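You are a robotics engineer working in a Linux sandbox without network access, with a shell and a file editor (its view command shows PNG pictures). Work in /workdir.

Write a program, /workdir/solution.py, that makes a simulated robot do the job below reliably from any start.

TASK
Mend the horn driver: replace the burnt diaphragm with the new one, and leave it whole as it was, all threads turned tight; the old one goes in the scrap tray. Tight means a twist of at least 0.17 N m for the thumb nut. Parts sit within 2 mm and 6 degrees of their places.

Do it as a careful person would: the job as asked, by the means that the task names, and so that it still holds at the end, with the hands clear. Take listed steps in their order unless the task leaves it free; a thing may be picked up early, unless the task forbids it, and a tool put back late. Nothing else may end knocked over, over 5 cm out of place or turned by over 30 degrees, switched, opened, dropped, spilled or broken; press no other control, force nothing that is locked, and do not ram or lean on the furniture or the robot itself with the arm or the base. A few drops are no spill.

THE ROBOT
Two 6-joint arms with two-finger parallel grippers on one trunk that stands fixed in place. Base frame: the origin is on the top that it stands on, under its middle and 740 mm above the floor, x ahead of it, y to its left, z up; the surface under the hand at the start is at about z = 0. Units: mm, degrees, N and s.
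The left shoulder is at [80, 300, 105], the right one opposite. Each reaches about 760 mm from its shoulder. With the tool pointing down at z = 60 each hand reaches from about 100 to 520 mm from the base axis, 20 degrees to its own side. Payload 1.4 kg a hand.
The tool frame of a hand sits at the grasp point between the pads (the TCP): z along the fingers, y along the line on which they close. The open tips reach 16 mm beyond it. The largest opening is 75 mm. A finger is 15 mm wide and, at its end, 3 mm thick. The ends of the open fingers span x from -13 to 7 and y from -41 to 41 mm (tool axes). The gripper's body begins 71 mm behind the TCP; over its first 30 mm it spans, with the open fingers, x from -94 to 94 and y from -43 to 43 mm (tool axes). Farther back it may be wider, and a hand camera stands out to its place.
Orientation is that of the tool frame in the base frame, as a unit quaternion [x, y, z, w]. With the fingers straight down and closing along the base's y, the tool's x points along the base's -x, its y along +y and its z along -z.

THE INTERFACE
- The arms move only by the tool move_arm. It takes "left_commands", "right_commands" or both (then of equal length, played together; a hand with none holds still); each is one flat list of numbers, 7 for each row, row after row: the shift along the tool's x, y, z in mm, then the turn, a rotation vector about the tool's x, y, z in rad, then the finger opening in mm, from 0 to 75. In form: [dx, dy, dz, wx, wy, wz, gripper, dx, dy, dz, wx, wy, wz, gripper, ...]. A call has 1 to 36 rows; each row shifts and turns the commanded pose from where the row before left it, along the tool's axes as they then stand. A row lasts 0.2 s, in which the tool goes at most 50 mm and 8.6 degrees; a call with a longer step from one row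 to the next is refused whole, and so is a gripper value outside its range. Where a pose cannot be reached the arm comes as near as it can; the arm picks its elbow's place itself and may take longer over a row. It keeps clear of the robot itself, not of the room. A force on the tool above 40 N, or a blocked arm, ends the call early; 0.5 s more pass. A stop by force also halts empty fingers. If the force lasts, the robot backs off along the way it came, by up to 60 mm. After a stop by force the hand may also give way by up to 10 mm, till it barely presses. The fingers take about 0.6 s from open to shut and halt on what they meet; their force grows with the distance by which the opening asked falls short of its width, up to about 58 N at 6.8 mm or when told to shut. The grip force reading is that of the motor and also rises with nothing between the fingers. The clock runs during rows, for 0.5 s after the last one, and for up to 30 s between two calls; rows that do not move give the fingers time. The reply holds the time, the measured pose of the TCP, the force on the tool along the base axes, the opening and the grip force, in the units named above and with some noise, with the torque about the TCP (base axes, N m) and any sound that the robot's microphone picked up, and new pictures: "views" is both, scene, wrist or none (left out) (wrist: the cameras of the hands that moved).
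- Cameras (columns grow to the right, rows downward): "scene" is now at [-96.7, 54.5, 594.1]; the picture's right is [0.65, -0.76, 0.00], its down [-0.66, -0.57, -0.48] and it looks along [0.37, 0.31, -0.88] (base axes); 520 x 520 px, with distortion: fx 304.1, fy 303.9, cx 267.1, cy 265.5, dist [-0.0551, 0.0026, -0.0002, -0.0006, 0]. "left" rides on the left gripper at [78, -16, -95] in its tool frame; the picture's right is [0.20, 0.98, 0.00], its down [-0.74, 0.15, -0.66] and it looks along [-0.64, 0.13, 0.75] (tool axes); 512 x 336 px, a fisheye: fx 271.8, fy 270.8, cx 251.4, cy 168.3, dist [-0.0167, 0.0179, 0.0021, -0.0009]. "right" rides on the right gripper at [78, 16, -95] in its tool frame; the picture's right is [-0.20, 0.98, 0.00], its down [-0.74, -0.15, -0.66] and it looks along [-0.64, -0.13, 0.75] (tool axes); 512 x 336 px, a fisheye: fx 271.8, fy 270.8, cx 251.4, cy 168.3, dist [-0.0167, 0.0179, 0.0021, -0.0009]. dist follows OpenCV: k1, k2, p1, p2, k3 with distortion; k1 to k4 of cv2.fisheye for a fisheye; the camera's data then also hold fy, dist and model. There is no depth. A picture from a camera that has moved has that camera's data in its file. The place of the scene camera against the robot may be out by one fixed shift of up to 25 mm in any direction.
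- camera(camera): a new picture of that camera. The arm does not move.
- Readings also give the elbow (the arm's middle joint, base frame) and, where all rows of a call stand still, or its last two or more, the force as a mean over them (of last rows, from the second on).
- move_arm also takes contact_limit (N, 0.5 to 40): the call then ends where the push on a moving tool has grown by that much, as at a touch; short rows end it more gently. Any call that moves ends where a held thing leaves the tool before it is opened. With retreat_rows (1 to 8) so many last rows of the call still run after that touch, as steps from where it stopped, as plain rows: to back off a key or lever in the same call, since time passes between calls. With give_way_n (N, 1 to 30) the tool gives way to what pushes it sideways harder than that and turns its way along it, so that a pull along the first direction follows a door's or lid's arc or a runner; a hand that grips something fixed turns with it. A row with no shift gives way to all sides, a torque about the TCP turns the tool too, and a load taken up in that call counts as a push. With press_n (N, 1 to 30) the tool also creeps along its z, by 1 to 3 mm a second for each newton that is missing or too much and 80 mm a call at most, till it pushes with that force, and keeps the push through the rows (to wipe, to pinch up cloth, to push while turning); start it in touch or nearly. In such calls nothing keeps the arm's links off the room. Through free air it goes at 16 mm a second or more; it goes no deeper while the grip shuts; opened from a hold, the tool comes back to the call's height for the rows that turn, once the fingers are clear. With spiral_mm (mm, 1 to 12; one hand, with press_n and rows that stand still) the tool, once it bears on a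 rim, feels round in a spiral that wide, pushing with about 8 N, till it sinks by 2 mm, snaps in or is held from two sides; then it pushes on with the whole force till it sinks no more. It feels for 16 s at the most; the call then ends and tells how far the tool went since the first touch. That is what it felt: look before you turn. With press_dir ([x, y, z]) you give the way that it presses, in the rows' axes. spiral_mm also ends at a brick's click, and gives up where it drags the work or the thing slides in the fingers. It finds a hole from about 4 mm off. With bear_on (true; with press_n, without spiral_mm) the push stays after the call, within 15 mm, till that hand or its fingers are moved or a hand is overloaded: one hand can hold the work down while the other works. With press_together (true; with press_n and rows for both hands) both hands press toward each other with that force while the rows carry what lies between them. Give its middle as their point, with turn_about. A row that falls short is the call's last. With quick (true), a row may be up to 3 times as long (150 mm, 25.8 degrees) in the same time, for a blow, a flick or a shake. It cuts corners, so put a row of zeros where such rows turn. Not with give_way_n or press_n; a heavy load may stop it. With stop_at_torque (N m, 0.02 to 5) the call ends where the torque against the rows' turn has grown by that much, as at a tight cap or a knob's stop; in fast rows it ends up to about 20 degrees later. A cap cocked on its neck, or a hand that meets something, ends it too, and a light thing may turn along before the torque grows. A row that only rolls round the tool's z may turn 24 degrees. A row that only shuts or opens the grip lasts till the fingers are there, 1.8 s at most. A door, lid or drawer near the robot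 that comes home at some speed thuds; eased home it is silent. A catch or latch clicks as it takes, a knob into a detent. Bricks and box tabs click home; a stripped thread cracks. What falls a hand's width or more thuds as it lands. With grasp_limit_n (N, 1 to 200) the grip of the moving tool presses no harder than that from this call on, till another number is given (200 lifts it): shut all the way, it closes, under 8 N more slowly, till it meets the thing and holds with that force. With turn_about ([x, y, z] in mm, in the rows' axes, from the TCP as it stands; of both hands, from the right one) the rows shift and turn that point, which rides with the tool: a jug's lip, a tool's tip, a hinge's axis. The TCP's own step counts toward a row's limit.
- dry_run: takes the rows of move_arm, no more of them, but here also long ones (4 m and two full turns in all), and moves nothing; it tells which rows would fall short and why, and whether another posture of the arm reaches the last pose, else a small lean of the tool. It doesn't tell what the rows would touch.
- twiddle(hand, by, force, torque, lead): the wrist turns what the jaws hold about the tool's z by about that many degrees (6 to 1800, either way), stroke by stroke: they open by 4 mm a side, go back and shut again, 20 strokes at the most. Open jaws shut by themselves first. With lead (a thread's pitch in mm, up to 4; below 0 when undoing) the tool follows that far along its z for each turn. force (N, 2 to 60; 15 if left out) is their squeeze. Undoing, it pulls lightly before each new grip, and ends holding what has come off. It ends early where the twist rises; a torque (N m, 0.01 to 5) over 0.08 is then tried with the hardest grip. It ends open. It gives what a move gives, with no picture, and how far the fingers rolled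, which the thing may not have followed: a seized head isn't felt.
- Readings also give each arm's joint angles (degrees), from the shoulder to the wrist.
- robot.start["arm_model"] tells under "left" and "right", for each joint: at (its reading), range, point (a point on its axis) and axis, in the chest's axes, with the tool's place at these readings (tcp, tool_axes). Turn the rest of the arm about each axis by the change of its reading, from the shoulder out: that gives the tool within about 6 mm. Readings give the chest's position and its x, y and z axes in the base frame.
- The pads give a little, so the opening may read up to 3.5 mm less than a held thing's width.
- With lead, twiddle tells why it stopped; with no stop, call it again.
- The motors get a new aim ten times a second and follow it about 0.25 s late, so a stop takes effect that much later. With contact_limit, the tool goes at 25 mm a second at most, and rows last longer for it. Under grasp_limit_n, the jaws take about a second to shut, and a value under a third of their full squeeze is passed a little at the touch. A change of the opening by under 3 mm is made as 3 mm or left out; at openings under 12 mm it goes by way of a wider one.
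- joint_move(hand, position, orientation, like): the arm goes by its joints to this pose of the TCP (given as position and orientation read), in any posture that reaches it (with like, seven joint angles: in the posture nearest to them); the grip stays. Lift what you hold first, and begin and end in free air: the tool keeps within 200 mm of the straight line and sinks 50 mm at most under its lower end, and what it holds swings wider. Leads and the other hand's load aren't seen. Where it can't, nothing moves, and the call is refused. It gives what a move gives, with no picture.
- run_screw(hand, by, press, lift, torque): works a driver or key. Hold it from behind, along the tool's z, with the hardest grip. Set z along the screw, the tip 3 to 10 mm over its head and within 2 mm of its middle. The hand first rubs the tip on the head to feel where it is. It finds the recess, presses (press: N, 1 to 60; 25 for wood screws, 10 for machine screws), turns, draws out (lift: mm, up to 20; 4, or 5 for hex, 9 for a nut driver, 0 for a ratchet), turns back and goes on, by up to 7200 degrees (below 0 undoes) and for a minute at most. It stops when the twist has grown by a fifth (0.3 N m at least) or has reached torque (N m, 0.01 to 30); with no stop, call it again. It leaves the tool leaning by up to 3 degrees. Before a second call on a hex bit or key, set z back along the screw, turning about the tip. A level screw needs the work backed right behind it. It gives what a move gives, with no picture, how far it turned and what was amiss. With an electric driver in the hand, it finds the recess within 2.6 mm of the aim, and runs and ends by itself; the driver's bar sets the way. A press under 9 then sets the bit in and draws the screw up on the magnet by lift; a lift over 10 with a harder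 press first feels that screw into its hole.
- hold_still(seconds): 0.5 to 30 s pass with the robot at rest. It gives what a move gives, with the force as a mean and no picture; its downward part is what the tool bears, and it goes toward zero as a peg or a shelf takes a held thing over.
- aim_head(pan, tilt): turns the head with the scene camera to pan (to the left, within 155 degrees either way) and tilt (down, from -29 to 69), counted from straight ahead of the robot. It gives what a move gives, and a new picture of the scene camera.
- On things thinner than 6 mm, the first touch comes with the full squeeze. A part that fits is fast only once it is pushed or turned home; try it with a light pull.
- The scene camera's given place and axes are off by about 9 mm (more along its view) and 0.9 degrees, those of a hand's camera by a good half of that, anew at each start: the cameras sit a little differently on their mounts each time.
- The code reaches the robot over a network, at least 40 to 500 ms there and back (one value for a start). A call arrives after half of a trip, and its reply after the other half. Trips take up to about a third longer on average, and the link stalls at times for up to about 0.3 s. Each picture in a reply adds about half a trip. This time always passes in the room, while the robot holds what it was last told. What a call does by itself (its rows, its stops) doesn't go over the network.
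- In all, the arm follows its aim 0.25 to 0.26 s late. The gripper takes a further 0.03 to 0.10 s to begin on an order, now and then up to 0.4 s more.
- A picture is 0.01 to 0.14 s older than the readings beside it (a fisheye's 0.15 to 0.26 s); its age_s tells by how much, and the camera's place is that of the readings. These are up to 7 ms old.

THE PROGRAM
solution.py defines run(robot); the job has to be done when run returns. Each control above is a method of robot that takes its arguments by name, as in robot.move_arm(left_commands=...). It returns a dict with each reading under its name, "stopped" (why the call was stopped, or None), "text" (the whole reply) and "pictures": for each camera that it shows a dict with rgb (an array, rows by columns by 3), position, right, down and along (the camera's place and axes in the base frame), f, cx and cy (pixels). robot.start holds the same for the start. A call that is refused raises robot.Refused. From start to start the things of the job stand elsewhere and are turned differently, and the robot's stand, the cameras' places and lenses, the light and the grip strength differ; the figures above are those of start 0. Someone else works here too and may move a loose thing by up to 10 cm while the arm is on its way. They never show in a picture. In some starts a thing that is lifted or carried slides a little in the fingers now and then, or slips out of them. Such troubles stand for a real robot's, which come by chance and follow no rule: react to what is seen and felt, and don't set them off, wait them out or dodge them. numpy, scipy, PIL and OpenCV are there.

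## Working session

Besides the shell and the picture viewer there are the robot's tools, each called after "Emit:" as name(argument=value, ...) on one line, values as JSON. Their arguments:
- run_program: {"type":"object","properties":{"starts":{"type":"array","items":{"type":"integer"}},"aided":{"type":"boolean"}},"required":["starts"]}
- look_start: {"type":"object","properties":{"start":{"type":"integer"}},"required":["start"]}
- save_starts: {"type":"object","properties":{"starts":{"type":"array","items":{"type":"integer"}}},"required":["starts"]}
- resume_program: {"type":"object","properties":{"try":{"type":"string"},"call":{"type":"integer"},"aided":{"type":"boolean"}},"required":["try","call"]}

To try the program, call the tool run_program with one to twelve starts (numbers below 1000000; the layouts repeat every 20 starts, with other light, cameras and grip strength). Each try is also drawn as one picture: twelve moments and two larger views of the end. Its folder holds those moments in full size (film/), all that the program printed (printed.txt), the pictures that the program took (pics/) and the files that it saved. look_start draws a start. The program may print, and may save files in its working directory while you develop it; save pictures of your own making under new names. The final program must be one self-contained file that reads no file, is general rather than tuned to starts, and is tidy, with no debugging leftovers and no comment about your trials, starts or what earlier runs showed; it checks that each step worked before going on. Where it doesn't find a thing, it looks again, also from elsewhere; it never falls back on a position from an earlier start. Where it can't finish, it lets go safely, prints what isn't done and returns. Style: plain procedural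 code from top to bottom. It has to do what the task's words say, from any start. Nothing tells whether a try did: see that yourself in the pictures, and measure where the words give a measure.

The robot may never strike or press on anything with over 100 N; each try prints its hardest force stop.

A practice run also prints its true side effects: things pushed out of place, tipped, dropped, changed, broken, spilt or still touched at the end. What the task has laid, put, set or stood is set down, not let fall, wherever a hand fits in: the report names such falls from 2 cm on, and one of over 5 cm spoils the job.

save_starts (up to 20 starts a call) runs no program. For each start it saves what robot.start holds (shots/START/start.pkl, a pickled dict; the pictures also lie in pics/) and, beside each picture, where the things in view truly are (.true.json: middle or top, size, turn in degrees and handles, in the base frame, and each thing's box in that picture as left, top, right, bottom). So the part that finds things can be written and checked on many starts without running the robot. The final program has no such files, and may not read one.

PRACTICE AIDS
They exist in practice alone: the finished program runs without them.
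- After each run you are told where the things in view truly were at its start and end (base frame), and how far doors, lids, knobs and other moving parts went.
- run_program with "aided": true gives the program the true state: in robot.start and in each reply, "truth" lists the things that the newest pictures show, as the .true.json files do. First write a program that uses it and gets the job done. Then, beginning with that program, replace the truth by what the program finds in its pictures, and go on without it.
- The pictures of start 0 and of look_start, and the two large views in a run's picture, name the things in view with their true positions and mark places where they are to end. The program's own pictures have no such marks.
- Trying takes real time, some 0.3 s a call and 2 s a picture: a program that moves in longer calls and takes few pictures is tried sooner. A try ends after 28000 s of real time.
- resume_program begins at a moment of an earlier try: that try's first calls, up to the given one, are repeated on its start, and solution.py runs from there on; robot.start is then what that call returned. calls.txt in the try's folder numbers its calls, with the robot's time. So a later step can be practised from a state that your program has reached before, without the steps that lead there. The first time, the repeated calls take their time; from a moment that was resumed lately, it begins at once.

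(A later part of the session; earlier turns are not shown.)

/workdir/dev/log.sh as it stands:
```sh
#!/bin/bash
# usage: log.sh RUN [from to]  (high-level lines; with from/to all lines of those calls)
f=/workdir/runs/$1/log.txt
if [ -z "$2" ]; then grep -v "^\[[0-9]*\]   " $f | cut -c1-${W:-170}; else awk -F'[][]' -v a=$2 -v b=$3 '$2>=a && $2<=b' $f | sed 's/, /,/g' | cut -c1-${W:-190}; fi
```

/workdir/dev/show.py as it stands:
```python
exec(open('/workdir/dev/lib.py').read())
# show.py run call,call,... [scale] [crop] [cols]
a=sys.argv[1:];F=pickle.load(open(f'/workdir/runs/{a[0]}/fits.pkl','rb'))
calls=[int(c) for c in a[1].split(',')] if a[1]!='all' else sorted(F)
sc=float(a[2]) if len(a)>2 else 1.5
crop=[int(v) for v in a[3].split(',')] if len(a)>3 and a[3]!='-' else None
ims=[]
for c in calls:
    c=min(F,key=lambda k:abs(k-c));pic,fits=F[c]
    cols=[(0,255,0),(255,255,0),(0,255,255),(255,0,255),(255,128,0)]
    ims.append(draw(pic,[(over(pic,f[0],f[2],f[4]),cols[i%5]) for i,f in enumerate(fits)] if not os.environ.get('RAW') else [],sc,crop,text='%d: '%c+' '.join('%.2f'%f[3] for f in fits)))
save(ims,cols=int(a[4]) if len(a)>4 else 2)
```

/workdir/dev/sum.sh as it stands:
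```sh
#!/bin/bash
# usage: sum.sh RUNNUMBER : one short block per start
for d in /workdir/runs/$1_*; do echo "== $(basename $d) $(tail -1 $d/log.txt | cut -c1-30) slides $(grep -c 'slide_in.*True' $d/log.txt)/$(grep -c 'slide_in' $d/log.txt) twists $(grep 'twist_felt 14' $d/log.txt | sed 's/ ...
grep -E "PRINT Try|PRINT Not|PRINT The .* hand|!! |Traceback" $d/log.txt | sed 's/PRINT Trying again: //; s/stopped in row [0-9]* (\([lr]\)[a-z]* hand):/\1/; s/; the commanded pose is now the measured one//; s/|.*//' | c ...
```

Emit:
run_program(starts=[23,26,28,33,21,22,24,31,34,36,37,39], aided=true)

```text
start 23: the program ran to its end; ended at 233 s after 133 calls; force stops 3, the hardest at 50 N; side effects: none; picture: runs/020_start23/film.png
truly, at the start (base frame, mm): new diaphragm middle [288.0, -214.0, 27.0], turned -30.0 degrees; driver back cap middle [271.0, 105.0, 80.0], turned -90.0 degrees; thumb nut middle [229.0, 105.0, 86.0], turned -90.0 degrees; thumb nut middle [313.0, 57.0, 86.0], turned -90.0 degrees; thumb nut middle [313.0, 153.0, 86.0], turned -90.0 degrees; scrap tray inside top [255.0, 260.0, 20.0], turned -90.0 degrees; yellow patch plug middle [413.0, -394.0, 7.0], turned 0.0 degrees; green patch plug middle [413.0, 414.0, 7.0], turned 180.0 degrees; yellow patch plug middle [327.0, -394.0, 7.0], turned 0.0 degrees; scrap tray middle [255.0, 260.0, 29.0], turned -90.0 degrees; green patch plug middle [327.0, 414.0, 7.0], turned -180.0 degrees; driver leaflet middle [585.0, 263.0, 133.0], turned -85.0 degrees; blue patch plug middle [288.0, -394.0, 7.0], turned 0.0 degrees; red patch plug middle [288.0, 414.0, 7.0], turned 180.0 degrees; horn driver magnet middle [285.0, 105.0, 49.0], turned -90.0 degrees; yellow patch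 lead middle [370.0, -500.0, 3.0]
truly, at the end (base frame, mm): new diaphragm middle [238.0, 13.0, 27.0], turned 29.0 degrees; driver back cap middle [271.0, 105.0, 80.0], turned -90.0 degrees; thumb nut middle [278.0, 191.0, 29.0], turned 162.0 degrees; thumb nut middle [313.0, 56.0, 86.0], turned -90.0 degrees; thumb nut middle [313.0, 153.0, 86.0], turned -90.0 degrees; scrap tray inside top [255.0, 268.0, 20.0], turned -86.0 degrees; yellow patch plug middle [413.0, -394.0, 7.0], turned 0.0 degrees; yellow patch plug middle [327.0, -394.0, 7.0], turned 0.0 degrees; driver leaflet middle [585.0, 263.0, 133.0], turned -85.0 degrees; green patch plug middle [413.0, 414.0, 7.0], turned 180.0 degrees; scrap tray middle [255.0, 268.0, 29.0], turned -86.0 degrees; blue patch plug middle [288.0, -394.0, 7.0], turned 0.0 degrees; green patch plug middle [327.0, 414.0, 7.0], turned -180.0 degrees; red patch plug middle [288.0, 414.0, 7.0], turned 180.0 degrees; horn driver magnet middle [285.0, 105.0, 49.0], turned -90.0 degrees; yellow patch lead middle [370.0, -500.0, 3.0]
Trying again: the thumb nut slipped out of the fingers
Trying again: the thumb nut is not where it was
Trying again: stopped in row 2 (left hand): the force on the tool pass
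Trying again: stopped in row 2 (left hand): the force on the tool pass
Trying again: stopped in row 2 (left hand): the force on the tool pass
Not done: take off thumb nut 1; take off thumb nut 2; take off thumb n

start 26: the program ran to its end; ended at 1015 s after 630 calls; force stops 0; side effects: none; picture: runs/020_start26/film.png
truly, at the start (base frame, mm): new diaphragm middle [285.0, -211.0, 27.0], turned 16.0 degrees; driver back cap middle [271.0, 105.0, 80.0], turned -90.0 degrees; thumb nut middle [229.0, 105.0, 86.0], turned -90.0 degrees; thumb nut middle [313.0, 57.0, 86.0], turned -90.0 degrees; thumb nut middle [313.0, 153.0, 86.0], turned -90.0 degrees; scrap tray inside top [255.0, 260.0, 20.0], turned -90.0 degrees; yellow patch plug middle [413.0, -394.0, 7.0], turned 0.0 degrees; green patch plug middle [413.0, 414.0, 7.0], turned 180.0 degrees; yellow patch plug middle [327.0, -394.0, 7.0], turned 0.0 degrees; scrap tray middle [255.0, 260.0, 29.0], turned -90.0 degrees; driver leaflet middle [580.0, 329.0, 133.0], turned -87.0 degrees; green patch plug middle [327.0, 414.0, 7.0], turned -180.0 degrees; blue patch plug middle [288.0, -394.0, 7.0], turned 0.0 degrees; red patch plug middle [288.0, 414.0, 7.0], turned 180.0 degrees; horn driver magnet middle [285.0, 105.0, 49.0], turned -90.0 degrees; yellow patch lead middle [370.0, -500.0, 3.0]
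truly, at the end (base frame, mm): driver back cap middle [271.0, 106.0, 79.0], turned -90.0 degrees; thumb nut middle [229.0, 105.0, 86.0], turned 21.0 degrees; thumb nut middle [313.0, 57.0, 86.0], turned 26.0 degrees; thumb nut middle [313.0, 154.0, 86.0], turned 67.0 degrees; burnt diaphragm middle [259.0, 261.0, 31.0], turned -61.0 degrees; scrap tray inside top [255.0, 260.0, 20.0], turned -90.0 degrees; yellow patch plug middle [413.0, -394.0, 7.0], turned 0.0 degrees; yellow patch plug middle [327.0, -394.0, 7.0], turned 0.0 degrees; driver leaflet middle [580.0, 329.0, 133.0], turned -87.0 degrees; scrap tray middle [255.0, 260.0, 29.0], turned -90.0 degrees; green patch plug middle [413.0, 414.0, 7.0], turned 180.0 degrees; green patch plug middle [327.0, 414.0, 7.0], turned -180.0 degrees; blue patch plug middle [288.0, -394.0, 7.0], turned 0.0 degrees; red patch plug middle [288.0, 414.0, 7.0], turned 180.0 degrees; horn driver magnet middle [285.0, 105.0, 49.0], turned -90.0 degrees; yellow patch lead middle [370.0, -500.0, 3.0]
The horn driver is mended.

start 28: the program ran to its end; ended at 1033 s after 646 calls; force stops 0; side effects: none; picture: runs/020_start28/film.png
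truly, at the start (base frame, mm): new diaphragm middle [188.0, -216.0, 27.0], turned 76.0 degrees; driver back cap middle [271.0, 105.0, 80.0], turned -90.0 degrees; thumb nut middle [229.0, 105.0, 86.0], turned -90.0 degrees; thumb nut middle [313.0, 57.0, 86.0], turned -90.0 degrees; thumb nut middle [313.0, 153.0, 86.0], turned -90.0 degrees; scrap tray inside top [255.0, 260.0, 20.0], turned -90.0 degrees; yellow patch plug middle [413.0, -394.0, 7.0], turned 0.0 degrees; green patch plug middle [413.0, 414.0, 7.0], turned 180.0 degrees; driver leaflet middle [570.0, 325.0, 133.0], turned -87.0 degrees; yellow patch plug middle [327.0, -394.0, 7.0], turned 0.0 degrees; scrap tray middle [255.0, 260.0, 29.0], turned -90.0 degrees; green patch plug middle [327.0, 414.0, 7.0], turned -180.0 degrees; blue patch plug middle [288.0, -394.0, 7.0], turned 0.0 degrees; red patch plug middle [288.0, 414.0, 7.0], turned 180.0 degrees; horn driver magnet middle [285.0, 105.0, 49.0], turned -90.0 degrees; yellow patch lead middle [370.0, -500.0, 3.0]
truly, at the end (base frame, mm): driver back cap middle [270.0, 106.0, 79.0], turned -90.0 degrees; thumb nut middle [229.0, 105.0, 86.0], turned 35.0 degrees; thumb nut middle [313.0, 56.0, 86.0], turned 21.0 degrees; thumb nut middle [313.0, 153.0, 86.0], turned 36.0 degrees; burnt diaphragm middle [260.0, 260.0, 31.0], turned -59.0 degrees; scrap tray inside top [255.0, 260.0, 20.0], turned -90.0 degrees; yellow patch plug middle [413.0, -394.0, 7.0], turned 0.0 degrees; driver leaflet middle [570.0, 325.0, 133.0], turned -87.0 degrees; green patch plug middle [413.0, 414.0, 7.0], turned 180.0 degrees; yellow patch plug middle [327.0, -394.0, 7.0], turned 0.0 degrees; scrap tray middle [255.0, 260.0, 29.0], turned -90.0 degrees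; green patch plug middle [327.0, 414.0, 7.0], turned -180.0 degrees; blue patch plug middle [288.0, -394.0, 7.0], turned 0.0 degrees; red patch plug middle [288.0, 414.0, 7.0], turned 180.0 degrees; horn driver magnet middle [285.0, 105.0, 49.0], turned -90.0 degrees; yellow patch lead middle [370.0, -500.0, 3.0]
Trying again: the back cap slipped out of the fingers
The horn driver is mended.

start 33: the program ran to its end; ended at 1071 s after 663 calls; force stops 0; side effects: none; picture: runs/020_start33/film.png
truly, at the start (base frame, mm): new diaphragm middle [289.0, -183.0, 28.0], turned 157.0 degrees; driver back cap middle [271.0, 105.0, 80.0], turned -90.0 degrees; thumb nut middle [229.0, 105.0, 86.0], turned -90.0 degrees; thumb nut middle [313.0, 57.0, 86.0], turned -90.0 degrees; thumb nut middle [313.0, 153.0, 86.0], turned -90.0 degrees; scrap tray inside top [255.0, 260.0, 20.0], turned -90.0 degrees; yellow patch plug middle [413.0, -394.0, 7.0], turned 0.0 degrees; green patch plug middle [413.0, 414.0, 7.0], turned 180.0 degrees; yellow patch plug middle [327.0, -394.0, 7.0], turned 0.0 degrees; scrap tray middle [255.0, 260.0, 29.0], turned -90.0 degrees; green patch plug middle [327.0, 414.0, 7.0], turned -180.0 degrees; driver leaflet middle [584.0, 266.0, 133.0], turned -95.0 degrees; blue patch plug middle [288.0, -394.0, 7.0], turned 0.0 degrees; red patch plug middle [288.0, 414.0, 7.0], turned 180.0 degrees; horn driver magnet middle [285.0, 105.0, 49.0], turned -90.0 degrees; yellow patch lead middle [370.0, -500.0, 3.0]
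truly, at the end (base frame, mm): driver back cap middle [271.0, 105.0, 79.0], turned -90.0 degrees; thumb nut middle [229.0, 105.0, 86.0], turned 22.0 degrees; thumb nut middle [313.0, 56.0, 86.0], turned 25.0 degrees; thumb nut middle [313.0, 153.0, 86.0], turned 20.0 degrees; burnt diaphragm middle [260.0, 261.0, 31.0], turned -60.0 degrees; scrap tray inside top [255.0, 260.0, 20.0], turned -90.0 degrees; yellow patch plug middle [413.0, -394.0, 7.0], turned 0.0 degrees; yellow patch plug middle [327.0, -394.0, 7.0], turned 0.0 degrees; driver leaflet middle [584.0, 266.0, 133.0], turned -95.0 degrees; green patch plug middle [413.0, 414.0, 7.0], turned 180.0 degrees; scrap tray middle [255.0, 260.0, 29.0], turned -90.0 degrees; green patch plug middle [327.0, 414.0, 7.0], turned -180.0 degrees; blue patch plug middle [288.0, -394.0, 7.0], turned 0.0 degrees; red patch plug middle [288.0, 414.0, 7.0], turned 180.0 degrees; horn driver magnet middle [285.0, 105.0, 49.0], turned -90.0 degrees; yellow patch lead middle [370.0, -500.0, 3.0]
The horn driver is mended.

start 21: the program ran to its end; ended at 1183 s after 636 calls; force stops 0; side effects: none; picture: runs/020_start21/film.png
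truly, at the start (base frame, mm): new diaphragm middle [193.0, -156.0, 27.0], turned -21.0 degrees; driver back cap middle [271.0, 105.0, 80.0], turned -90.0 degrees; thumb nut middle [229.0, 105.0, 86.0], turned -90.0 degrees; thumb nut middle [313.0, 57.0, 86.0], turned -90.0 degrees; thumb nut middle [313.0, 153.0, 86.0], turned -90.0 degrees; scrap tray inside top [255.0, 260.0, 20.0], turned -90.0 degrees; yellow patch plug middle [413.0, -394.0, 7.0], turned 0.0 degrees; green patch plug middle [413.0, 414.0, 7.0], turned 180.0 degrees; yellow patch plug middle [327.0, -394.0, 7.0], turned 0.0 degrees; scrap tray middle [255.0, 260.0, 29.0], turned -90.0 degrees; driver leaflet middle [584.0, 318.0, 133.0], turned -88.0 degrees; green patch plug middle [327.0, 414.0, 7.0], turned -180.0 degrees; blue patch plug middle [288.0, -394.0, 7.0], turned 0.0 degrees; red patch plug middle [288.0, 414.0, 7.0], turned 180.0 degrees; horn driver magnet middle [285.0, 105.0, 49.0], turned -90.0 degrees; yellow patch lead middle [370.0, -500.0, 3.0]
truly, at the end (base frame, mm): driver back cap middle [271.0, 106.0, 79.0], turned -90.0 degrees; thumb nut middle [229.0, 105.0, 86.0], turned -61.0 degrees; thumb nut middle [313.0, 57.0, 86.0], turned 21.0 degrees; thumb nut middle [313.0, 154.0, 86.0], turned -20.0 degrees; burnt diaphragm middle [258.0, 260.0, 31.0], turned -59.0 degrees; scrap tray inside top [255.0, 260.0, 20.0], turned -90.0 degrees; yellow patch plug middle [413.0, -394.0, 7.0], turned 0.0 degrees; yellow patch plug middle [327.0, -394.0, 7.0], turned 0.0 degrees; scrap tray middle [255.0, 260.0, 29.0], turned -90.0 degrees; green patch plug middle [413.0, 414.0, 7.0], turned 180.0 degrees; driver leaflet middle [584.0, 318.0, 133.0], turned -88.0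 degrees; blue patch plug middle [288.0, -394.0, 7.0], turned 0.0 degrees; green patch plug middle [327.0, 414.0, 7.0], turned -180.0 degrees; red patch plug middle [288.0, 414.0, 7.0], turned 180.0 degrees; horn driver magnet middle [285.0, 105.0, 49.0], turned -90.0 degrees; yellow patch lead middle [370.0, -500.0, 3.0]
The horn driver is mended.

start 22: the program ran to its end; ended at 998 s after 672 calls; force stops 0; side effects: none; picture: runs/020_start22/film.png
truly, at the start (base frame, mm): new diaphragm middle [290.0, -211.0, 27.0], turned 120.0 degrees; driver back cap middle [271.0, 105.0, 80.0], turned -90.0 degrees; thumb nut middle [229.0, 105.0, 86.0], turned -90.0 degrees; thumb nut middle [313.0, 57.0, 86.0], turned -90.0 degrees; thumb nut middle [313.0, 153.0, 86.0], turned -90.0 degrees; scrap tray inside top [255.0, 260.0, 20.0], turned -90.0 degrees; yellow patch plug middle [413.0, -394.0, 7.0], turned 0.0 degrees; green patch plug middle [413.0, 414.0, 7.0], turned 180.0 degrees; scrap tray middle [255.0, 260.0, 29.0], turned -90.0 degrees; yellow patch plug middle [327.0, -394.0, 7.0], turned 0.0 degrees; driver leaflet middle [571.0, 351.0, 133.0], turned -89.0 degrees; green patch plug middle [327.0, 414.0, 7.0], turned -180.0 degrees; blue patch plug middle [288.0, -394.0, 7.0], turned 0.0 degrees; red patch plug middle [288.0, 414.0, 7.0], turned 180.0 degrees; horn driver magnet middle [285.0, 105.0, 49.0], turned -90.0 degrees; yellow patch lead middle [370.0, -500.0, 3.0]
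truly, at the end (base frame, mm): driver back cap middle [270.0, 104.0, 79.0], turned -90.0 degrees; thumb nut middle [229.0, 105.0, 86.0], turned 36.0 degrees; thumb nut middle [313.0, 56.0, 86.0], turned 30.0 degrees; thumb nut middle [313.0, 153.0, 86.0], turned 10.0 degrees; burnt diaphragm middle [257.0, 259.0, 31.0], turned -60.0 degrees; scrap tray inside top [255.0, 260.0, 20.0], turned -90.0 degrees; yellow patch plug middle [413.0, -394.0, 7.0], turned 0.0 degrees; scrap tray middle [255.0, 260.0, 29.0], turned -90.0 degrees; green patch plug middle [413.0, 414.0, 7.0], turned 180.0 degrees; yellow patch plug middle [327.0, -394.0, 7.0], turned 0.0 degrees; driver leaflet middle [571.0, 351.0, 133.0], turned -89.0 degrees; green patch plug middle [327.0, 414.0, 7.0], turned -180.0 degrees; blue patch plug middle [288.0, -394.0, 7.0], turned 0.0 degrees; red patch plug middle [288.0, 414.0, 7.0], turned 180.0 degrees; horn driver magnet middle [285.0, 105.0, 49.0], turned -90.0 degrees; yellow patch lead middle [370.0, -500.0, 3.0]
The horn driver is mended.

start 24: the program ran to its end; ended at 874 s after 549 calls; force stops 0; side effects: none; picture: runs/020_start24/film.png
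truly, at the start (base frame, mm): new diaphragm middle [287.0, 85.0, 27.0], turned -7.0 degrees; driver back cap middle [271.0, 305.0, 80.0], turned -90.0 degrees; thumb nut middle [229.0, 305.0, 86.0], turned -90.0 degrees; thumb nut middle [313.0, 257.0, 86.0], turned -90.0 degrees; thumb nut middle [313.0, 353.0, 86.0], turned -90.0 degrees; scrap tray inside top [255.0, 460.0, 20.0], turned -90.0 degrees; yellow patch lead middle [370.0, -300.0, 3.0]; horn driver magnet middle [285.0, 305.0, 49.0], turned -90.0 degrees; yellow patch plug middle [413.0, -194.0, 7.0], turned 0.0 degrees; driver board middle [315.0, 210.0, 12.0], turned -90.0 degrees; yellow patch plug middle [327.0, -194.0, 7.0], turned 0.0 degrees; blue patch plug middle [288.0, -194.0, 7.0], turned 0.0 degrees; blue patch lead middle [245.0, -300.0, 3.0]; driver leaflet middle [579.0, 446.0, 133.0], turned -90.0 degrees; scrap tray middle [255.0, 460.0, 29.0], turned -90.0 degrees; blue patch plug middle [202.0, -194.0, 7.0], turned 0.0 degrees
truly, at the end (base frame, mm): driver back cap middle [270.0, 305.0, 79.0], turned -90.0 degrees; thumb nut middle [229.0, 305.0, 86.0], turned -75.0 degrees; thumb nut middle [313.0, 256.0, 86.0], turned 34.0 degrees; thumb nut middle [313.0, 353.0, 86.0], turned 24.0 degrees; burnt diaphragm middle [256.0, 461.0, 31.0], turned -45.0 degrees; scrap tray inside top [255.0, 460.0, 20.0], turned -90.0 degrees; yellow patch lead middle [370.0, -300.0, 3.0]; horn driver magnet middle [285.0, 305.0, 49.0], turned -90.0 degrees; yellow patch plug middle [413.0, -194.0, 7.0], turned 0.0 degrees; yellow patch plug middle [327.0, -194.0, 7.0], turned 0.0 degrees; driver board middle [315.0, 210.0, 12.0], turned -90.0 degrees; blue patch plug middle [288.0, -194.0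, 7.0], turned 0.0 degrees; blue patch lead middle [245.0, -300.0, 3.0]; driver leaflet middle [579.0, 446.0, 133.0], turned -90.0 degrees; blue patch plug middle [202.0, -194.0, 7.0], turned 0.0 degrees; scrap tray middle [255.0, 460.0, 29.0], turned -90.0 degrees
The horn driver is mended.

start 31: the program ran to its end; ended at 972 s after 710 calls; force stops 0; side effects: none; picture: runs/020_start31/film.png
truly, at the start (base frame, mm): new diaphragm middle [307.0, -202.0, 27.0], turned 131.0 degrees; driver back cap middle [271.0, 105.0, 80.0], turned -90.0 degrees; thumb nut middle [229.0, 105.0, 86.0], turned -90.0 degrees; thumb nut middle [313.0, 57.0, 86.0], turned -90.0 degrees; thumb nut middle [313.0, 153.0, 86.0], turned -90.0 degrees; scrap tray inside top [255.0, 260.0, 20.0], turned -90.0 degrees; yellow patch plug middle [413.0, -394.0, 7.0], turned 0.0 degrees; green patch plug middle [413.0, 414.0, 7.0], turned 180.0 degrees; yellow patch plug middle [327.0, -394.0, 7.0], turned 0.0 degrees; scrap tray middle [255.0, 260.0, 29.0], turned -90.0 degrees; driver leaflet middle [571.0, 344.0, 133.0], turned -88.0 degrees; green patch plug middle [327.0, 414.0, 7.0], turned -180.0 degrees; blue patch plug middle [288.0, -394.0, 7.0], turned 0.0 degrees; red patch plug middle [288.0, 414.0, 7.0], turned 180.0 degrees; horn driver magnet middle [285.0, 105.0, 49.0], turned -90.0 degrees; yellow patch lead middle [370.0, -500.0, 3.0]
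truly, at the end (base frame, mm): driver back cap middle [272.0, 106.0, 79.0], turned -90.0 degrees; thumb nut middle [229.0, 105.0, 86.0], turned 27.0 degrees; thumb nut middle [313.0, 57.0, 86.0], turned 30.0 degrees; thumb nut middle [313.0, 154.0, 86.0], turned 24.0 degrees; burnt diaphragm middle [257.0, 262.0, 31.0], turned -60.0 degrees; scrap tray inside top [255.0, 260.0, 20.0], turned -90.0 degrees; yellow patch plug middle [413.0, -394.0, 7.0], turned 0.0 degrees; yellow patch plug middle [327.0, -394.0, 7.0], turned 0.0 degrees; scrap tray middle [255.0, 260.0, 29.0], turned -90.0 degrees; driver leaflet middle [571.0, 344.0, 133.0], turned -88.0 degrees; green patch plug middle [413.0, 414.0, 7.0], turned 180.0 degrees; blue patch plug middle [288.0, -394.0, 7.0], turned 0.0 degrees; green patch plug middle [327.0, 414.0, 7.0], turned -180.0 degrees; red patch plug middle [288.0, 414.0, 7.0], turned 180.0 degrees; horn driver magnet middle [285.0, 105.0, 49.0], turned -90.0 degrees; yellow patch lead middle [370.0, -500.0, 3.0]
Trying again: the new diaphragm is not where it was
The horn driver is mended.

start 34: the program ran to its end; ended at 204 s after 137 calls; force stops 0; side effects: none; picture: runs/020_start34/film.png
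truly, at the start (base frame, mm): new diaphragm middle [296.0, -203.0, 27.0], turned 119.0 degrees; driver back cap middle [271.0, 105.0, 80.0], turned -90.0 degrees; thumb nut middle [229.0, 105.0, 86.0], turned -90.0 degrees; thumb nut middle [313.0, 57.0, 86.0], turned -90.0 degrees; thumb nut middle [313.0, 153.0, 86.0], turned -90.0 degrees; scrap tray inside top [255.0, 260.0, 20.0], turned -90.0 degrees; yellow patch plug middle [413.0, -394.0, 7.0], turned 0.0 degrees; green patch plug middle [413.0, 414.0, 7.0], turned 180.0 degrees; scrap tray middle [255.0, 260.0, 29.0], turned -90.0 degrees; yellow patch plug middle [327.0, -394.0, 7.0], turned 0.0 degrees; green patch plug middle [327.0, 414.0, 7.0], turned -180.0 degrees; blue patch plug middle [288.0, -394.0, 7.0], turned 0.0 degrees; driver leaflet middle [597.0, 291.0, 133.0], turned -91.0 degrees; red patch plug middle [288.0, 414.0, 7.0], turned 180.0 degrees; horn driver magnet middle [285.0, 105.0, 49.0], turned -90.0 degrees; yellow patch lead middle [370.0, -500.0, 3.0]
truly, at the end (base frame, mm): new diaphragm middle [237.0, -35.0, 27.0], turned 179.0 degrees; driver back cap middle [271.0, 105.0, 80.0], turned -90.0 degrees; thumb nut middle [213.0, 27.0, 28.0], turned -34.0 degrees; thumb nut middle [313.0, 57.0, 86.0], turned -90.0 degrees; thumb nut middle [313.0, 154.0, 86.0], turned -90.0 degrees; scrap tray inside top [255.0, 260.0, 20.0], turned -90.0 degrees; yellow patch plug middle [413.0, -394.0, 7.0], turned 0.0 degrees; green patch plug middle [413.0, 414.0, 7.0], turned 180.0 degrees; yellow patch plug middle [327.0, -394.0, 7.0], turned 0.0 degrees; scrap tray middle [255.0, 260.0, 29.0], turned -90.0 degrees; blue patch plug middle [288.0, -394.0, 7.0], turned 0.0 degrees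; driver leaflet middle [597.0, 291.0, 133.0], turned -91.0 degrees; yellow patch lead middle [370.0, -500.0, 3.0]; red patch plug middle [202.0, 414.0, 7.0], turned -180.0 degrees; blue patch plug middle [202.0, -394.0, 7.0], turned 0.0 degrees; horn driver magnet middle [285.0, 105.0, 49.0], turned -90.0 degrees
Trying again: the thumb nut slipped out of the fingers
Trying again: the thumb nut is not where it was
Trying again: the thumb nut is not where it was
Trying again: the thumb nut is not where it was
Trying again: the thumb nut is not where it was
Not done: take off thumb nut 1; take off thumb nut 2; take off thumb n

start 36: the program ran to its end; ended at 927 s after 575 calls; force stops 0; side effects: none; picture: runs/020_start36/film.png
truly, at the start (base frame, mm): new diaphragm middle [192.0, 117.0, 27.0], turned 95.0 degrees; driver back cap middle [271.0, 305.0, 80.0], turned -90.0 degrees; thumb nut middle [229.0, 305.0, 86.0], turned -90.0 degrees; thumb nut middle [313.0, 257.0, 86.0], turned -90.0 degrees; thumb nut middle [313.0, 353.0, 86.0], turned -90.0 degrees; scrap tray inside top [255.0, 460.0, 20.0], turned -90.0 degrees; yellow patch lead middle [370.0, -300.0, 3.0]; horn driver magnet middle [285.0, 305.0, 49.0], turned -90.0 degrees; yellow patch plug middle [413.0, -194.0, 7.0], turned 0.0 degrees; driver board middle [315.0, 210.0, 12.0], turned -90.0 degrees; yellow patch plug middle [327.0, -194.0, 7.0], turned 0.0 degrees; blue patch plug middle [288.0, -194.0, 7.0], turned 0.0 degrees; blue patch lead middle [245.0, -300.0, 3.0]; scrap tray middle [255.0, 460.0, 29.0], turned -90.0 degrees; blue patch plug middle [202.0, -194.0, 7.0], turned 0.0 degrees; driver leaflet middle [594.0, 475.0, 133.0], turned -88.0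 degrees
truly, at the end (base frame, mm): driver back cap middle [271.0, 305.0, 79.0], turned -90.0 degrees; thumb nut middle [229.0, 305.0, 86.0], turned 38.0 degrees; thumb nut middle [313.0, 256.0, 86.0], turned 25.0 degrees; thumb nut middle [313.0, 353.0, 86.0], turned 21.0 degrees; burnt diaphragm middle [257.0, 460.0, 31.0], turned -45.0 degrees; scrap tray inside top [255.0, 460.0, 20.0], turned -90.0 degrees; yellow patch lead middle [370.0, -300.0, 3.0]; horn driver magnet middle [285.0, 305.0, 49.0], turned -90.0 degrees; yellow patch plug middle [413.0, -194.0, 7.0], turned 0.0 degrees; yellow patch plug middle [327.0, -194.0, 7.0], turned 0.0 degrees; driver board middle [315.0, 210.0, 12.0], turned -90.0 degrees; blue patch plug middle [288.0, -194.0, 7.0], turned 0.0 degrees; blue patch lead middle [245.0, -300.0, 3.0]; blue patch plug middle [202.0, -194.0, 7.0], turned 0.0 degrees; scrap tray middle [255.0, 460.0, 29.0], turned -90.0 degrees; driver leaflet middle [594.0, 475.0, 133.0], turned -88.0 degrees
The horn driver is mended.

start 37: the program ran to its end; ended at 1031 s after 563 calls; force stops 0; side effects: none; picture: runs/020_start37/film.png
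truly, at the start (base frame, mm): new diaphragm middle [318.0, 89.0, 27.0], turned -85.0 degrees; driver back cap middle [271.0, 305.0, 80.0], turned -90.0 degrees; thumb nut middle [229.0, 305.0, 86.0], turned -90.0 degrees; thumb nut middle [313.0, 257.0, 86.0], turned -90.0 degrees; thumb nut middle [313.0, 353.0, 86.0], turned -90.0 degrees; scrap tray inside top [255.0, 460.0, 20.0], turned -90.0 degrees; yellow patch lead middle [370.0, -300.0, 3.0]; horn driver magnet middle [285.0, 305.0, 49.0], turned -90.0 degrees; yellow patch plug middle [413.0, -194.0, 7.0], turned 0.0 degrees; yellow patch plug middle [327.0, -194.0, 7.0], turned 0.0 degrees; driver board middle [315.0, 210.0, 12.0], turned -90.0 degrees; blue patch plug middle [288.0, -194.0, 7.0], turned 0.0 degrees; blue patch lead middle [245.0, -300.0, 3.0]; scrap tray middle [255.0, 460.0, 29.0], turned -90.0 degrees; blue patch plug middle [202.0, -194.0, 7.0], turned 0.0 degrees; driver leaflet middle [583.0, 493.0, 133.0], turned -90.0 degrees
truly, at the end (base frame, mm): driver back cap middle [271.0, 305.0, 79.0], turned -89.0 degrees; thumb nut middle [229.0, 305.0, 86.0], turned -129.0 degrees; thumb nut middle [313.0, 256.0, 86.0], turned 42.0 degrees; thumb nut middle [313.0, 353.0, 86.0], turned 20.0 degrees; burnt diaphragm middle [259.0, 460.0, 31.0], turned -45.0 degrees; scrap tray inside top [255.0, 460.0, 20.0], turned -90.0 degrees; yellow patch lead middle [370.0, -300.0, 3.0]; horn driver magnet middle [285.0, 305.0, 49.0], turned -90.0 degrees; yellow patch plug middle [413.0, -194.0, 7.0], turned 0.0 degrees; yellow patch plug middle [327.0, -194.0, 7.0], turned 0.0 degrees; driver board middle [315.0, 210.0, 12.0], turned -90.0 degrees; blue patch plug middle [288.0, -194.0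, 7.0], turned 0.0 degrees; blue patch lead middle [245.0, -300.0, 3.0]; blue patch plug middle [202.0, -194.0, 7.0], turned 0.0 degrees; scrap tray middle [255.0, 460.0, 29.0], turned -90.0 degrees; driver leaflet middle [583.0, 493.0, 133.0], turned -90.0 degrees
The horn driver is mended.

start 39: the program ran to its end; ended at 901 s after 599 calls; force stops 0; side effects: none; picture: runs/020_start39/film.png
truly, at the start (base frame, mm): new diaphragm middle [200.0, 180.0, 27.0], turned 24.0 degrees; driver back cap middle [271.0, 305.0, 80.0], turned -90.0 degrees; thumb nut middle [229.0, 305.0, 86.0], turned -90.0 degrees; thumb nut middle [313.0, 257.0, 86.0], turned -90.0 degrees; thumb nut middle [313.0, 353.0, 86.0], turned -90.0 degrees; scrap tray inside top [255.0, 460.0, 20.0], turned -90.0 degrees; yellow patch lead middle [370.0, -300.0, 3.0]; horn driver magnet middle [285.0, 305.0, 49.0], turned -90.0 degrees; yellow patch plug middle [413.0, -194.0, 7.0], turned 0.0 degrees; driver board middle [315.0, 210.0, 12.0], turned -90.0 degrees; yellow patch plug middle [327.0, -194.0, 7.0], turned 0.0 degrees; blue patch plug middle [288.0, -194.0, 7.0], turned 0.0 degrees; blue patch lead middle [245.0, -300.0, 3.0]; scrap tray middle [255.0, 460.0, 29.0], turned -90.0 degrees; blue patch plug middle [202.0, -194.0, 7.0], turned 0.0 degrees; driver leaflet middle [587.0, 469.0, 133.0], turned -95.0 degrees
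truly, at the end (base frame, mm): driver back cap middle [270.0, 304.0, 79.0], turned -90.0 degrees; thumb nut middle [229.0, 305.0, 86.0], turned 30.0 degrees; thumb nut middle [313.0, 256.0, 86.0], turned 47.0 degrees; thumb nut middle [313.0, 353.0, 86.0], turned 20.0 degrees; burnt diaphragm middle [257.0, 458.0, 31.0], turned -44.0 degrees; scrap tray inside top [255.0, 460.0, 20.0], turned -90.0 degrees; yellow patch lead middle [370.0, -300.0, 3.0]; horn driver magnet middle [285.0, 305.0, 49.0], turned -90.0 degrees; yellow patch plug middle [413.0, -194.0, 7.0], turned 0.0 degrees; yellow patch plug middle [327.0, -194.0, 7.0], turned 0.0 degrees; driver board middle [315.0, 210.0, 12.0], turned -90.0 degrees; blue patch plug middle [288.0, -194.0, 7.0], turned 0.0 degrees; blue patch lead middle [245.0, -300.0, 3.0]; scrap tray middle [255.0, 460.0, 29.0], turned -90.0 degrees; blue patch plug middle [202.0, -194.0, 7.0], turned 0.0 degrees; driver leaflet middle [587.0, 469.0, 133.0], turned -95.0 degrees
The horn driver is mended.
```

```bash
cd /workdir; dev/sum.sh 020 4 | cut -c1-200; for s in 23 34 28; do echo "--- $s"; n=$(grep -m1 "slipped" runs/020_start$s/log.txt | sed 's/\[\([0-9]*\)\].*/\1/'); W=170 dev/log.sh 020_start$s $((n-3)) $((n+5)) | grep -v "  fit"; done
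```

```text
== 020_start21 [633] real time 1857.14 slides 3/4 twists 0.22,0.32 0.26,0.35 [630] <twist_felt 14 0.04 -> [0.24, 0.35] 
== 020_start22 [670] real time 1601.31 slides 4/4 twists [603] <twist_felt 14 0.02 -> [0.32, 0.24] 0.27,0.27 0.0,0.01 0.24,0.31 
== 020_start23 [133] real time 297.41 slides 0/0 twists 
[84] !! l the held thing left the tool stopped in row 11 (left hand): the held thing left 
[84] the thumb nut slipped out of the fingers
[92] the thumb nut is not where it was
[106] !! l the force on the tool passed its limit at 43 N (the readings are from after the
== 020_start24 [545] real time 1405.71 slides 3/3 twists 0.25,0.29 0.28,0.27 [541] <twist_felt 14 0.02 -> [0.31, 0.43] 
== 020_start26 [628] real time 1598.96 slides 3/3 twists 0.26,0.31 [608] <twist_felt 14 0.01 -> [0.31, 0.39] 0.23,0.32 
== 020_start28 [641] real time 1635.35 slides 4/4 twists [606] <twist_felt 14 0.03 -> [0.32, 0.34] [623] <twist_felt 14 0.02 -> [0.26, 0.33] [638] <twist_felt 14 0.03 -> [0.33, 0.35] 
[335] !! l the held thing left the tool stopped in row 3 (left hand): the held thing left 
[335] the back cap slipped out of the fingers
== 020_start31 [708] real time 1477.74 slides 3/3 twists 0.2,0.34 0.23,0.35 0.27,0.35 
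[302] the new diaphragm is not where it was
== 020_start33 [661] real time 1736.16 slides 4/4 twists 0.26,0.32 0.3,0.36 [658] <twist_felt 14 0.04 -> [0.28, 0.26] 
== 020_start34 [137] real time 245.49 slides 0/0 twists 
[87] !! l the held thing left the tool stopped in row 18 (left hand): the held thing left 
[87] the thumb nut slipped out of the fingers
[110] the thumb nut is not where it was
[119] the thumb nut is not where it was
== 020_start36 [575] real time 1483.98 slides 3/3 twists 0.3,0.35 0.29,0.29 0.3,0.42 
== 020_start37 [563] real time 1605.35 slides 3/3 twists 0.28,0.32 0.25,0.31 0.27,0.37 
== 020_start39 [598] real time 1515.21 slides 4/4 twists [558] <twist_felt 14 0.03 -> [0.34, 0.35] [577] <twist_felt 14 0.02 -> [0.26, 0.37] 0.27,0.36 
--- 23
[81]   . move l 2 [0.0,0.0,-15.0] 0 g19  t 156.9 [225.4,107.2,116.6] F [-0.6,-0.9,-2.2] M [-0.04,-0.03,0.0] w 22.8 34.4 j [75.1,93.2]  
[81]   truth ['thumb nu 226,107,100 t1 y-113']
[81] <comes_off -> True
[82]   . move l 1 [0.0,0.0,0.0] 0 g19 views=wrist t 157.9 [225.5,107.1,116.7] F [-0.3,-0.3,-2.2] M [-0.02,0.01,-0.06] w 22.8 34.7 j [75.1,93.2]  
[82]   truth ['thumb nu 227,107,100 t1 y-113']
[82] hold [0.3,0.2,28.1]/1
[83]   . move l 1 [0.9,0.3,-21.4] 0 g19  t 159.2 [225.9,108.1,138.9] F [-0.9,-0.3,-1.6] M [0.0,0.0,0.0] w 22.8 34.1 j [78.8,93.1]  
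[83]   truth ['thumb nu 227,108,122 t1 y-113']
[83] <free_spot thumb nut [219.93,109.57,135.82] -> [342.2,197.0,16.0]/0
[84]   . move l 12 [-145.3,-0.6,-4.9] 45 g19  t 162.1 [329.7,179.6,144.4] F [-1.5,0.5,-0.2] M [0.03,-0.03,0.0] w 19.0 0.0 j [80.3,36.2] stopped in row 11 (left hand): the
[84] !! stopped in row 11 (left hand): the held thing left the tool; the commanded pose is now the measured one stopped in row 11 (left hand): the held thing left the too
[84]   truth ['scrap tr 254,268,29 t0 y-86','thumb nu 280,191,29 t180 y174']
[84] PRINT Trying again: the thumb nut slipped out of the fingers
[85]   . move l 2 [0.0,0.0,0.0] 0 g38 grasp=200 t 163.5 [329.6,179.4,144.4] F [0.3,-0.3,0.5] M [-0.01,0.01,-0.04] w 38.0 0.0 j [80.2,36.2]  
[86]   . move l 7 [0.3,0.7,7.4] 41 g38  t 165.9 [328.7,181.0,138.1] F [0.7,0.1,1.1] M [0.02,0.0,0.06] w 38.0 0.1 j [81.0,0.1]  
[87]   . move l 1 [0.0,0.0,0.0] 0 g38 views=wrist t 166.9 [328.7,181.1,138.1] F [-1.6,0.3,-0.4] M [0.01,-0.03,0.01] w 38.0 0.0 j [81.0,0.0]  
[87] <part_in left thumb nut -> [268.3,194.9,15.4]/0
[88]   . move l 3 [55.1,-11.3,2.2] 3 g38  t 169.2 [275.6,192.7,134.7] F [1.9,-1.4,1.0] M [0.01,0.01,-0.01] w 38.0 0.0 j [78.8,-0.7]  
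[89]   . move l 1 [0.0,0.0,0.0] 0 g38 views=wrist t 170.2 [274.6,193.2,134.7] F [1.5,-0.4,0.2] M [0.0,0.03,0.02] w 38.0 0.1 j [78.8,-0.7]  
[89] <part_in left thumb nut -> [267.2,194.3,16.9]/1
[89] <locate thumb nut -> left
--- 34
[84]   . move l 2 [0.0,0.0,-15.0] 0 g19  t 138.0 [213.9,85.1,127.3] F [-0.7,0.7,-1.9] M [-0.03,-0.02,0.0] w 22.9 36.6 j [68.6,93.7]  
[84]   truth ['thumb nu 223,110,101 t1 y41']
[84] <comes_off -> True
[85]   . move l 1 [0.0,0.0,0.0] 0 g19 views=wrist t 138.8 [214.0,85.1,127.4] F [-0.7,-0.3,-1.7] M [-0.02,0.01,-0.01] w 22.9 36.0 j [68.6,93.7]  
[85] hold [0.5,-0.0,26.5]/2
[86]   . move l 1 [-0.3,-2.3,-20.7] 0 g19  t 139.7 [213.9,85.4,147.9] F [1.0,-0.5,-0.3] M [-0.06,-0.01,-0.05] w 22.9 36.7 j [72.6,93.8]  
[86]   truth ['thumb nu 224,110,121 t1 y41']
[86] <free_spot thumb nut [219.48,81.06,134.76] -> [222.2,-8.9,16.0]/0
[87]   . move l 20 [-24.6,-73.8,11.1] 135 g19  t 144.5 [218.5,1.9,154.4] F [-0.4,-0.9,0.0] M [-0.03,0.01,0.02] w 18.7 0.1 j [75.1,-6.1] stopped in row 18 (left hand): the
[87] !! stopped in row 18 (left hand): the held thing left the tool; the commanded pose is now the measured one stopped in row 18 (left hand): the held thing left the too
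[87]   truth ['thumb nu 213,27,28 t90 y-34']
[87] PRINT Trying again: the thumb nut slipped out of the fingers
[88]   . move l 2 [0.0,0.0,0.0] 0 g38 grasp=200 t 145.7 [218.7,2.0,154.4] F [-0.1,0.0,-1.0] M [-0.01,0.01,0.01] w 37.6 0.1 j [75.2,-6.1]  
[89]   . move l 2 [1.3,0.1,7.7] -7 g38  t 146.7 [217.9,1.4,150.9] F [0.8,-1.2,1.7] M [0.03,-0.01,-0.03] w 37.6 0.0 j [74.9,-0.5]  
[90]   . move l 1 [0.0,0.0,0.0] 0 g38 views=wrist t 147.5 [217.9,1.5,150.8] F [0.0,-0.5,0.9] M [0.0,-0.02,-0.05] w 37.6 0.2 j [74.9,-0.5]  
[90] <part_in left thumb nut -> None
[91]   . came l 1 [0,0,0] 0 g0 camer=scene t None None F None M None w None None j [0,0]  taken
[92]   . move l 4 [-63.2,-24.6,56.1] 3 g38  t 149.8 [230.3,-67.4,102.3] F [-0.1,2.0,-1.3] M [0.0,0.03,-0.01] w 37.6 0.2 j [73.3,-0.5]  
--- 28
[332]   . move l 1 [1.3,-0.2,2.8] 0 g72 conta=9.0 t 526.8 [316.3,-23.4,46.5] F [-0.3,0.5,-0.9] M [0.01,-0.03,-0.01] w 72.2 0.0 j [69.2,8.7]  
[333]   . move l 2 [0.0,0.0,0.0] 0 g0 grasp=35 t 528.5 [315.9,-23.9,46.7] F [-0.1,-0.2,0.2] M [-0.04,0.02,0.03] w 54.2 31.1 j [69.1,8.6]  
[333]   truth ['driver b 309,-7,28 t0 y-119']
[333] <take_hold back cap [315.6,-24.8,16.9]/0 -> None [1.54,0.0,26.57] tcp [316.23,-26.16,43.51]
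[334]   . move l 1 [0.0,0.0,0.0] 0 g0 views=wrist t 529.5 [315.9,-23.9,46.7] F [0.6,-0.2,0.8] M [-0.05,0.03,0.0] w 54.2 31.1 j [69.1,8.6]  
[334] hold [2.0,0.3,27.2]/0
[335]   . move l 3 [-1.4,-1.3,-41.6] 0 g0  t 532.7 [313.5,-22.2,89.0] F [-2.8,2.6,-0.4] M [0.0,0.0,-0.01] w 0.0 0.8 j [79.1,8.6] stopped in row 3 (left hand): the held th
[335] !! stopped in row 3 (left hand): the held thing left the tool; the commanded pose is now the measured one stopped in row 3 (left hand): the held thing left the tool
[335]   truth ['driver b 308,-7,28 t0 y-119']
[335] PRINT Trying again: the back cap slipped out of the fingers
[336]   . move l 2 [0.0,0.0,0.0] 0 g38 grasp=200 t 534.0 [313.9,-22.0,89.0] F [-1.5,1.6,0.0] M [0.01,0.0,-0.03] w 38.0 0.1 j [79.1,8.6]  
[337]   . move l 2 [2.3,-0.5,-2.0] 7 g38  t 535.1 [314.0,-21.2,89.2] F [1.4,-1.8,0.6] M [0.0,0.0,0.06] w 38.0 0.0 j [79.2,2.4]  
[338]   . move l 1 [0.0,0.0,0.0] 0 g38 views=wrist t 536.0 [313.9,-21.2,89.1] F [1.8,-0.5,0.7] M [-0.03,-0.01,0.03] w 38.0 0.1 j [79.2,2.2]  
[338] <part_in left back cap -> [314.7,-24.9,17.0]/0
[338] <locate back cap -> left
[339]   . move l 2 [-0.8,-0.7,-0.3] -6 g72  t 537.6 [311.1,-21.3,89.2] F [-1.3,1.0,-0.4] M [-0.01,-0.02,-0.08] w 72.0 0.0 j [79.7,7.4]  
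[340]   . move l 1 [0.0,0.0,0.0] 0 g72 views=wrist t 538.5 [311.3,-21.3,89.2] F [-1.7,1.8,-2.0] M [0.0,0.01,-0.02] w 72.0 0.0 j [79.7,7.4]  
```

```bash
cd /workdir; W=120 dev/log.sh 020_start34 87 137 | grep -E "views|<|truth" | sed 's/ F .*//' | head -40;  RAW=1 python3 dev/show.py 020_start23 87,89,92,103 1.5 - 2; cp pics/a.png pics/b.png;  RAW=1 python3 dev/show.py 020_start34 90,91,104,110 1.5 - 2
```

```text
[87]   truth ['thumb nu 213,27,28 t90 y-34']
[90]   . move l 1 [0.0,0.0,0.0] 0 g38 views=wrist t 147.5 [217.9,1.5,150.8]
[90] <part_in left thumb nut -> None
[93]   . move l 1 [0.0,0.0,0.0] 0 g38 views=wrist t 150.6 [230.0,-67.8,102.0]
[93] <part_in left thumb nut -> None
[96]   . move l 1 [0.0,0.0,0.0] 0 g38 views=wrist t 155.3 [363.5,26.6,98.8]
[96]   truth ['thumb nu 313,154,86 t0 y-90']
[96] <part_in left thumb nut -> None
[99]   . move l 1 [0.0,0.0,0.0] 0 g38 views=wrist t 160.1 [361.2,168.3,144.0]
[99] <part_in left thumb nut -> None
[102]   . move l 1 [0.0,0.0,0.0] 0 g38 views=wrist t 164.5 [366.4,138.6,149.2]
[102] <part_in left thumb nut -> None
[105]   . move l 1 [0.0,0.0,0.0] 0 g38 views=wrist t 169.5 [373.3,73.2,114.6]
[105] <part_in left thumb nut -> None
[107]   . move l 1 [0.0,0.0,0.0] 0 g38 views=wrist t 172.3 [325.8,9.3,114.5]
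[107] <part_in left thumb nut -> [321.8,-2.4,0.1]/0
[107] <locate thumb nut -> left
[110]   . move l 1 [0.0,0.0,0.0] 0 g40 views=wrist t 175.7 [321.9,1.9,83.6]
[114]   . move l 1 [0.0,0.0,0.0] 0 g40 views=wrist t 179.5 [322.8,5.1,110.0]
[114] <part_in left thumb nut -> [321.0,5.4,16.2]/0
[114] <locate thumb nut -> left
[117]   . move l 1 [0.0,0.0,0.0] 0 g40 views=wrist t 182.8 [320.1,11.9,100.6]
[119]   . move l 1 [0.0,0.0,0.0] 0 g40 views=wrist t 184.9 [332.7,19.0,80.6]
[123]   . move l 1 [0.0,0.0,0.0] 0 g40 views=wrist t 188.9 [332.9,18.3,116.9]
[123] <part_in left thumb nut -> [313.9,1.0,16.1]/0
[123] <locate thumb nut -> left
[126]   . move l 1 [0.0,0.0,0.0] 0 g40 views=wrist t 191.6 [311.9,5.6,95.3]
[129]   . move l 1 [0.0,0.0,0.0] 0 g40 views=wrist t 194.2 [323.5,12.7,78.2]
[132]   . move l 1 [0.0,0.0,0.0] 0 g40 views=wrist t 197.0 [323.9,14.0,122.3]
[132] <part_in left thumb nut -> [319.2,3.1,16.7]/0
[132] <locate thumb nut -> left
[135]   . move l 1 [0.0,0.0,0.0] 0 g40 views=wrist t 200.1 [318.9,9.1,100.1]
[136] <attempt take_off thumb nut -> False
```

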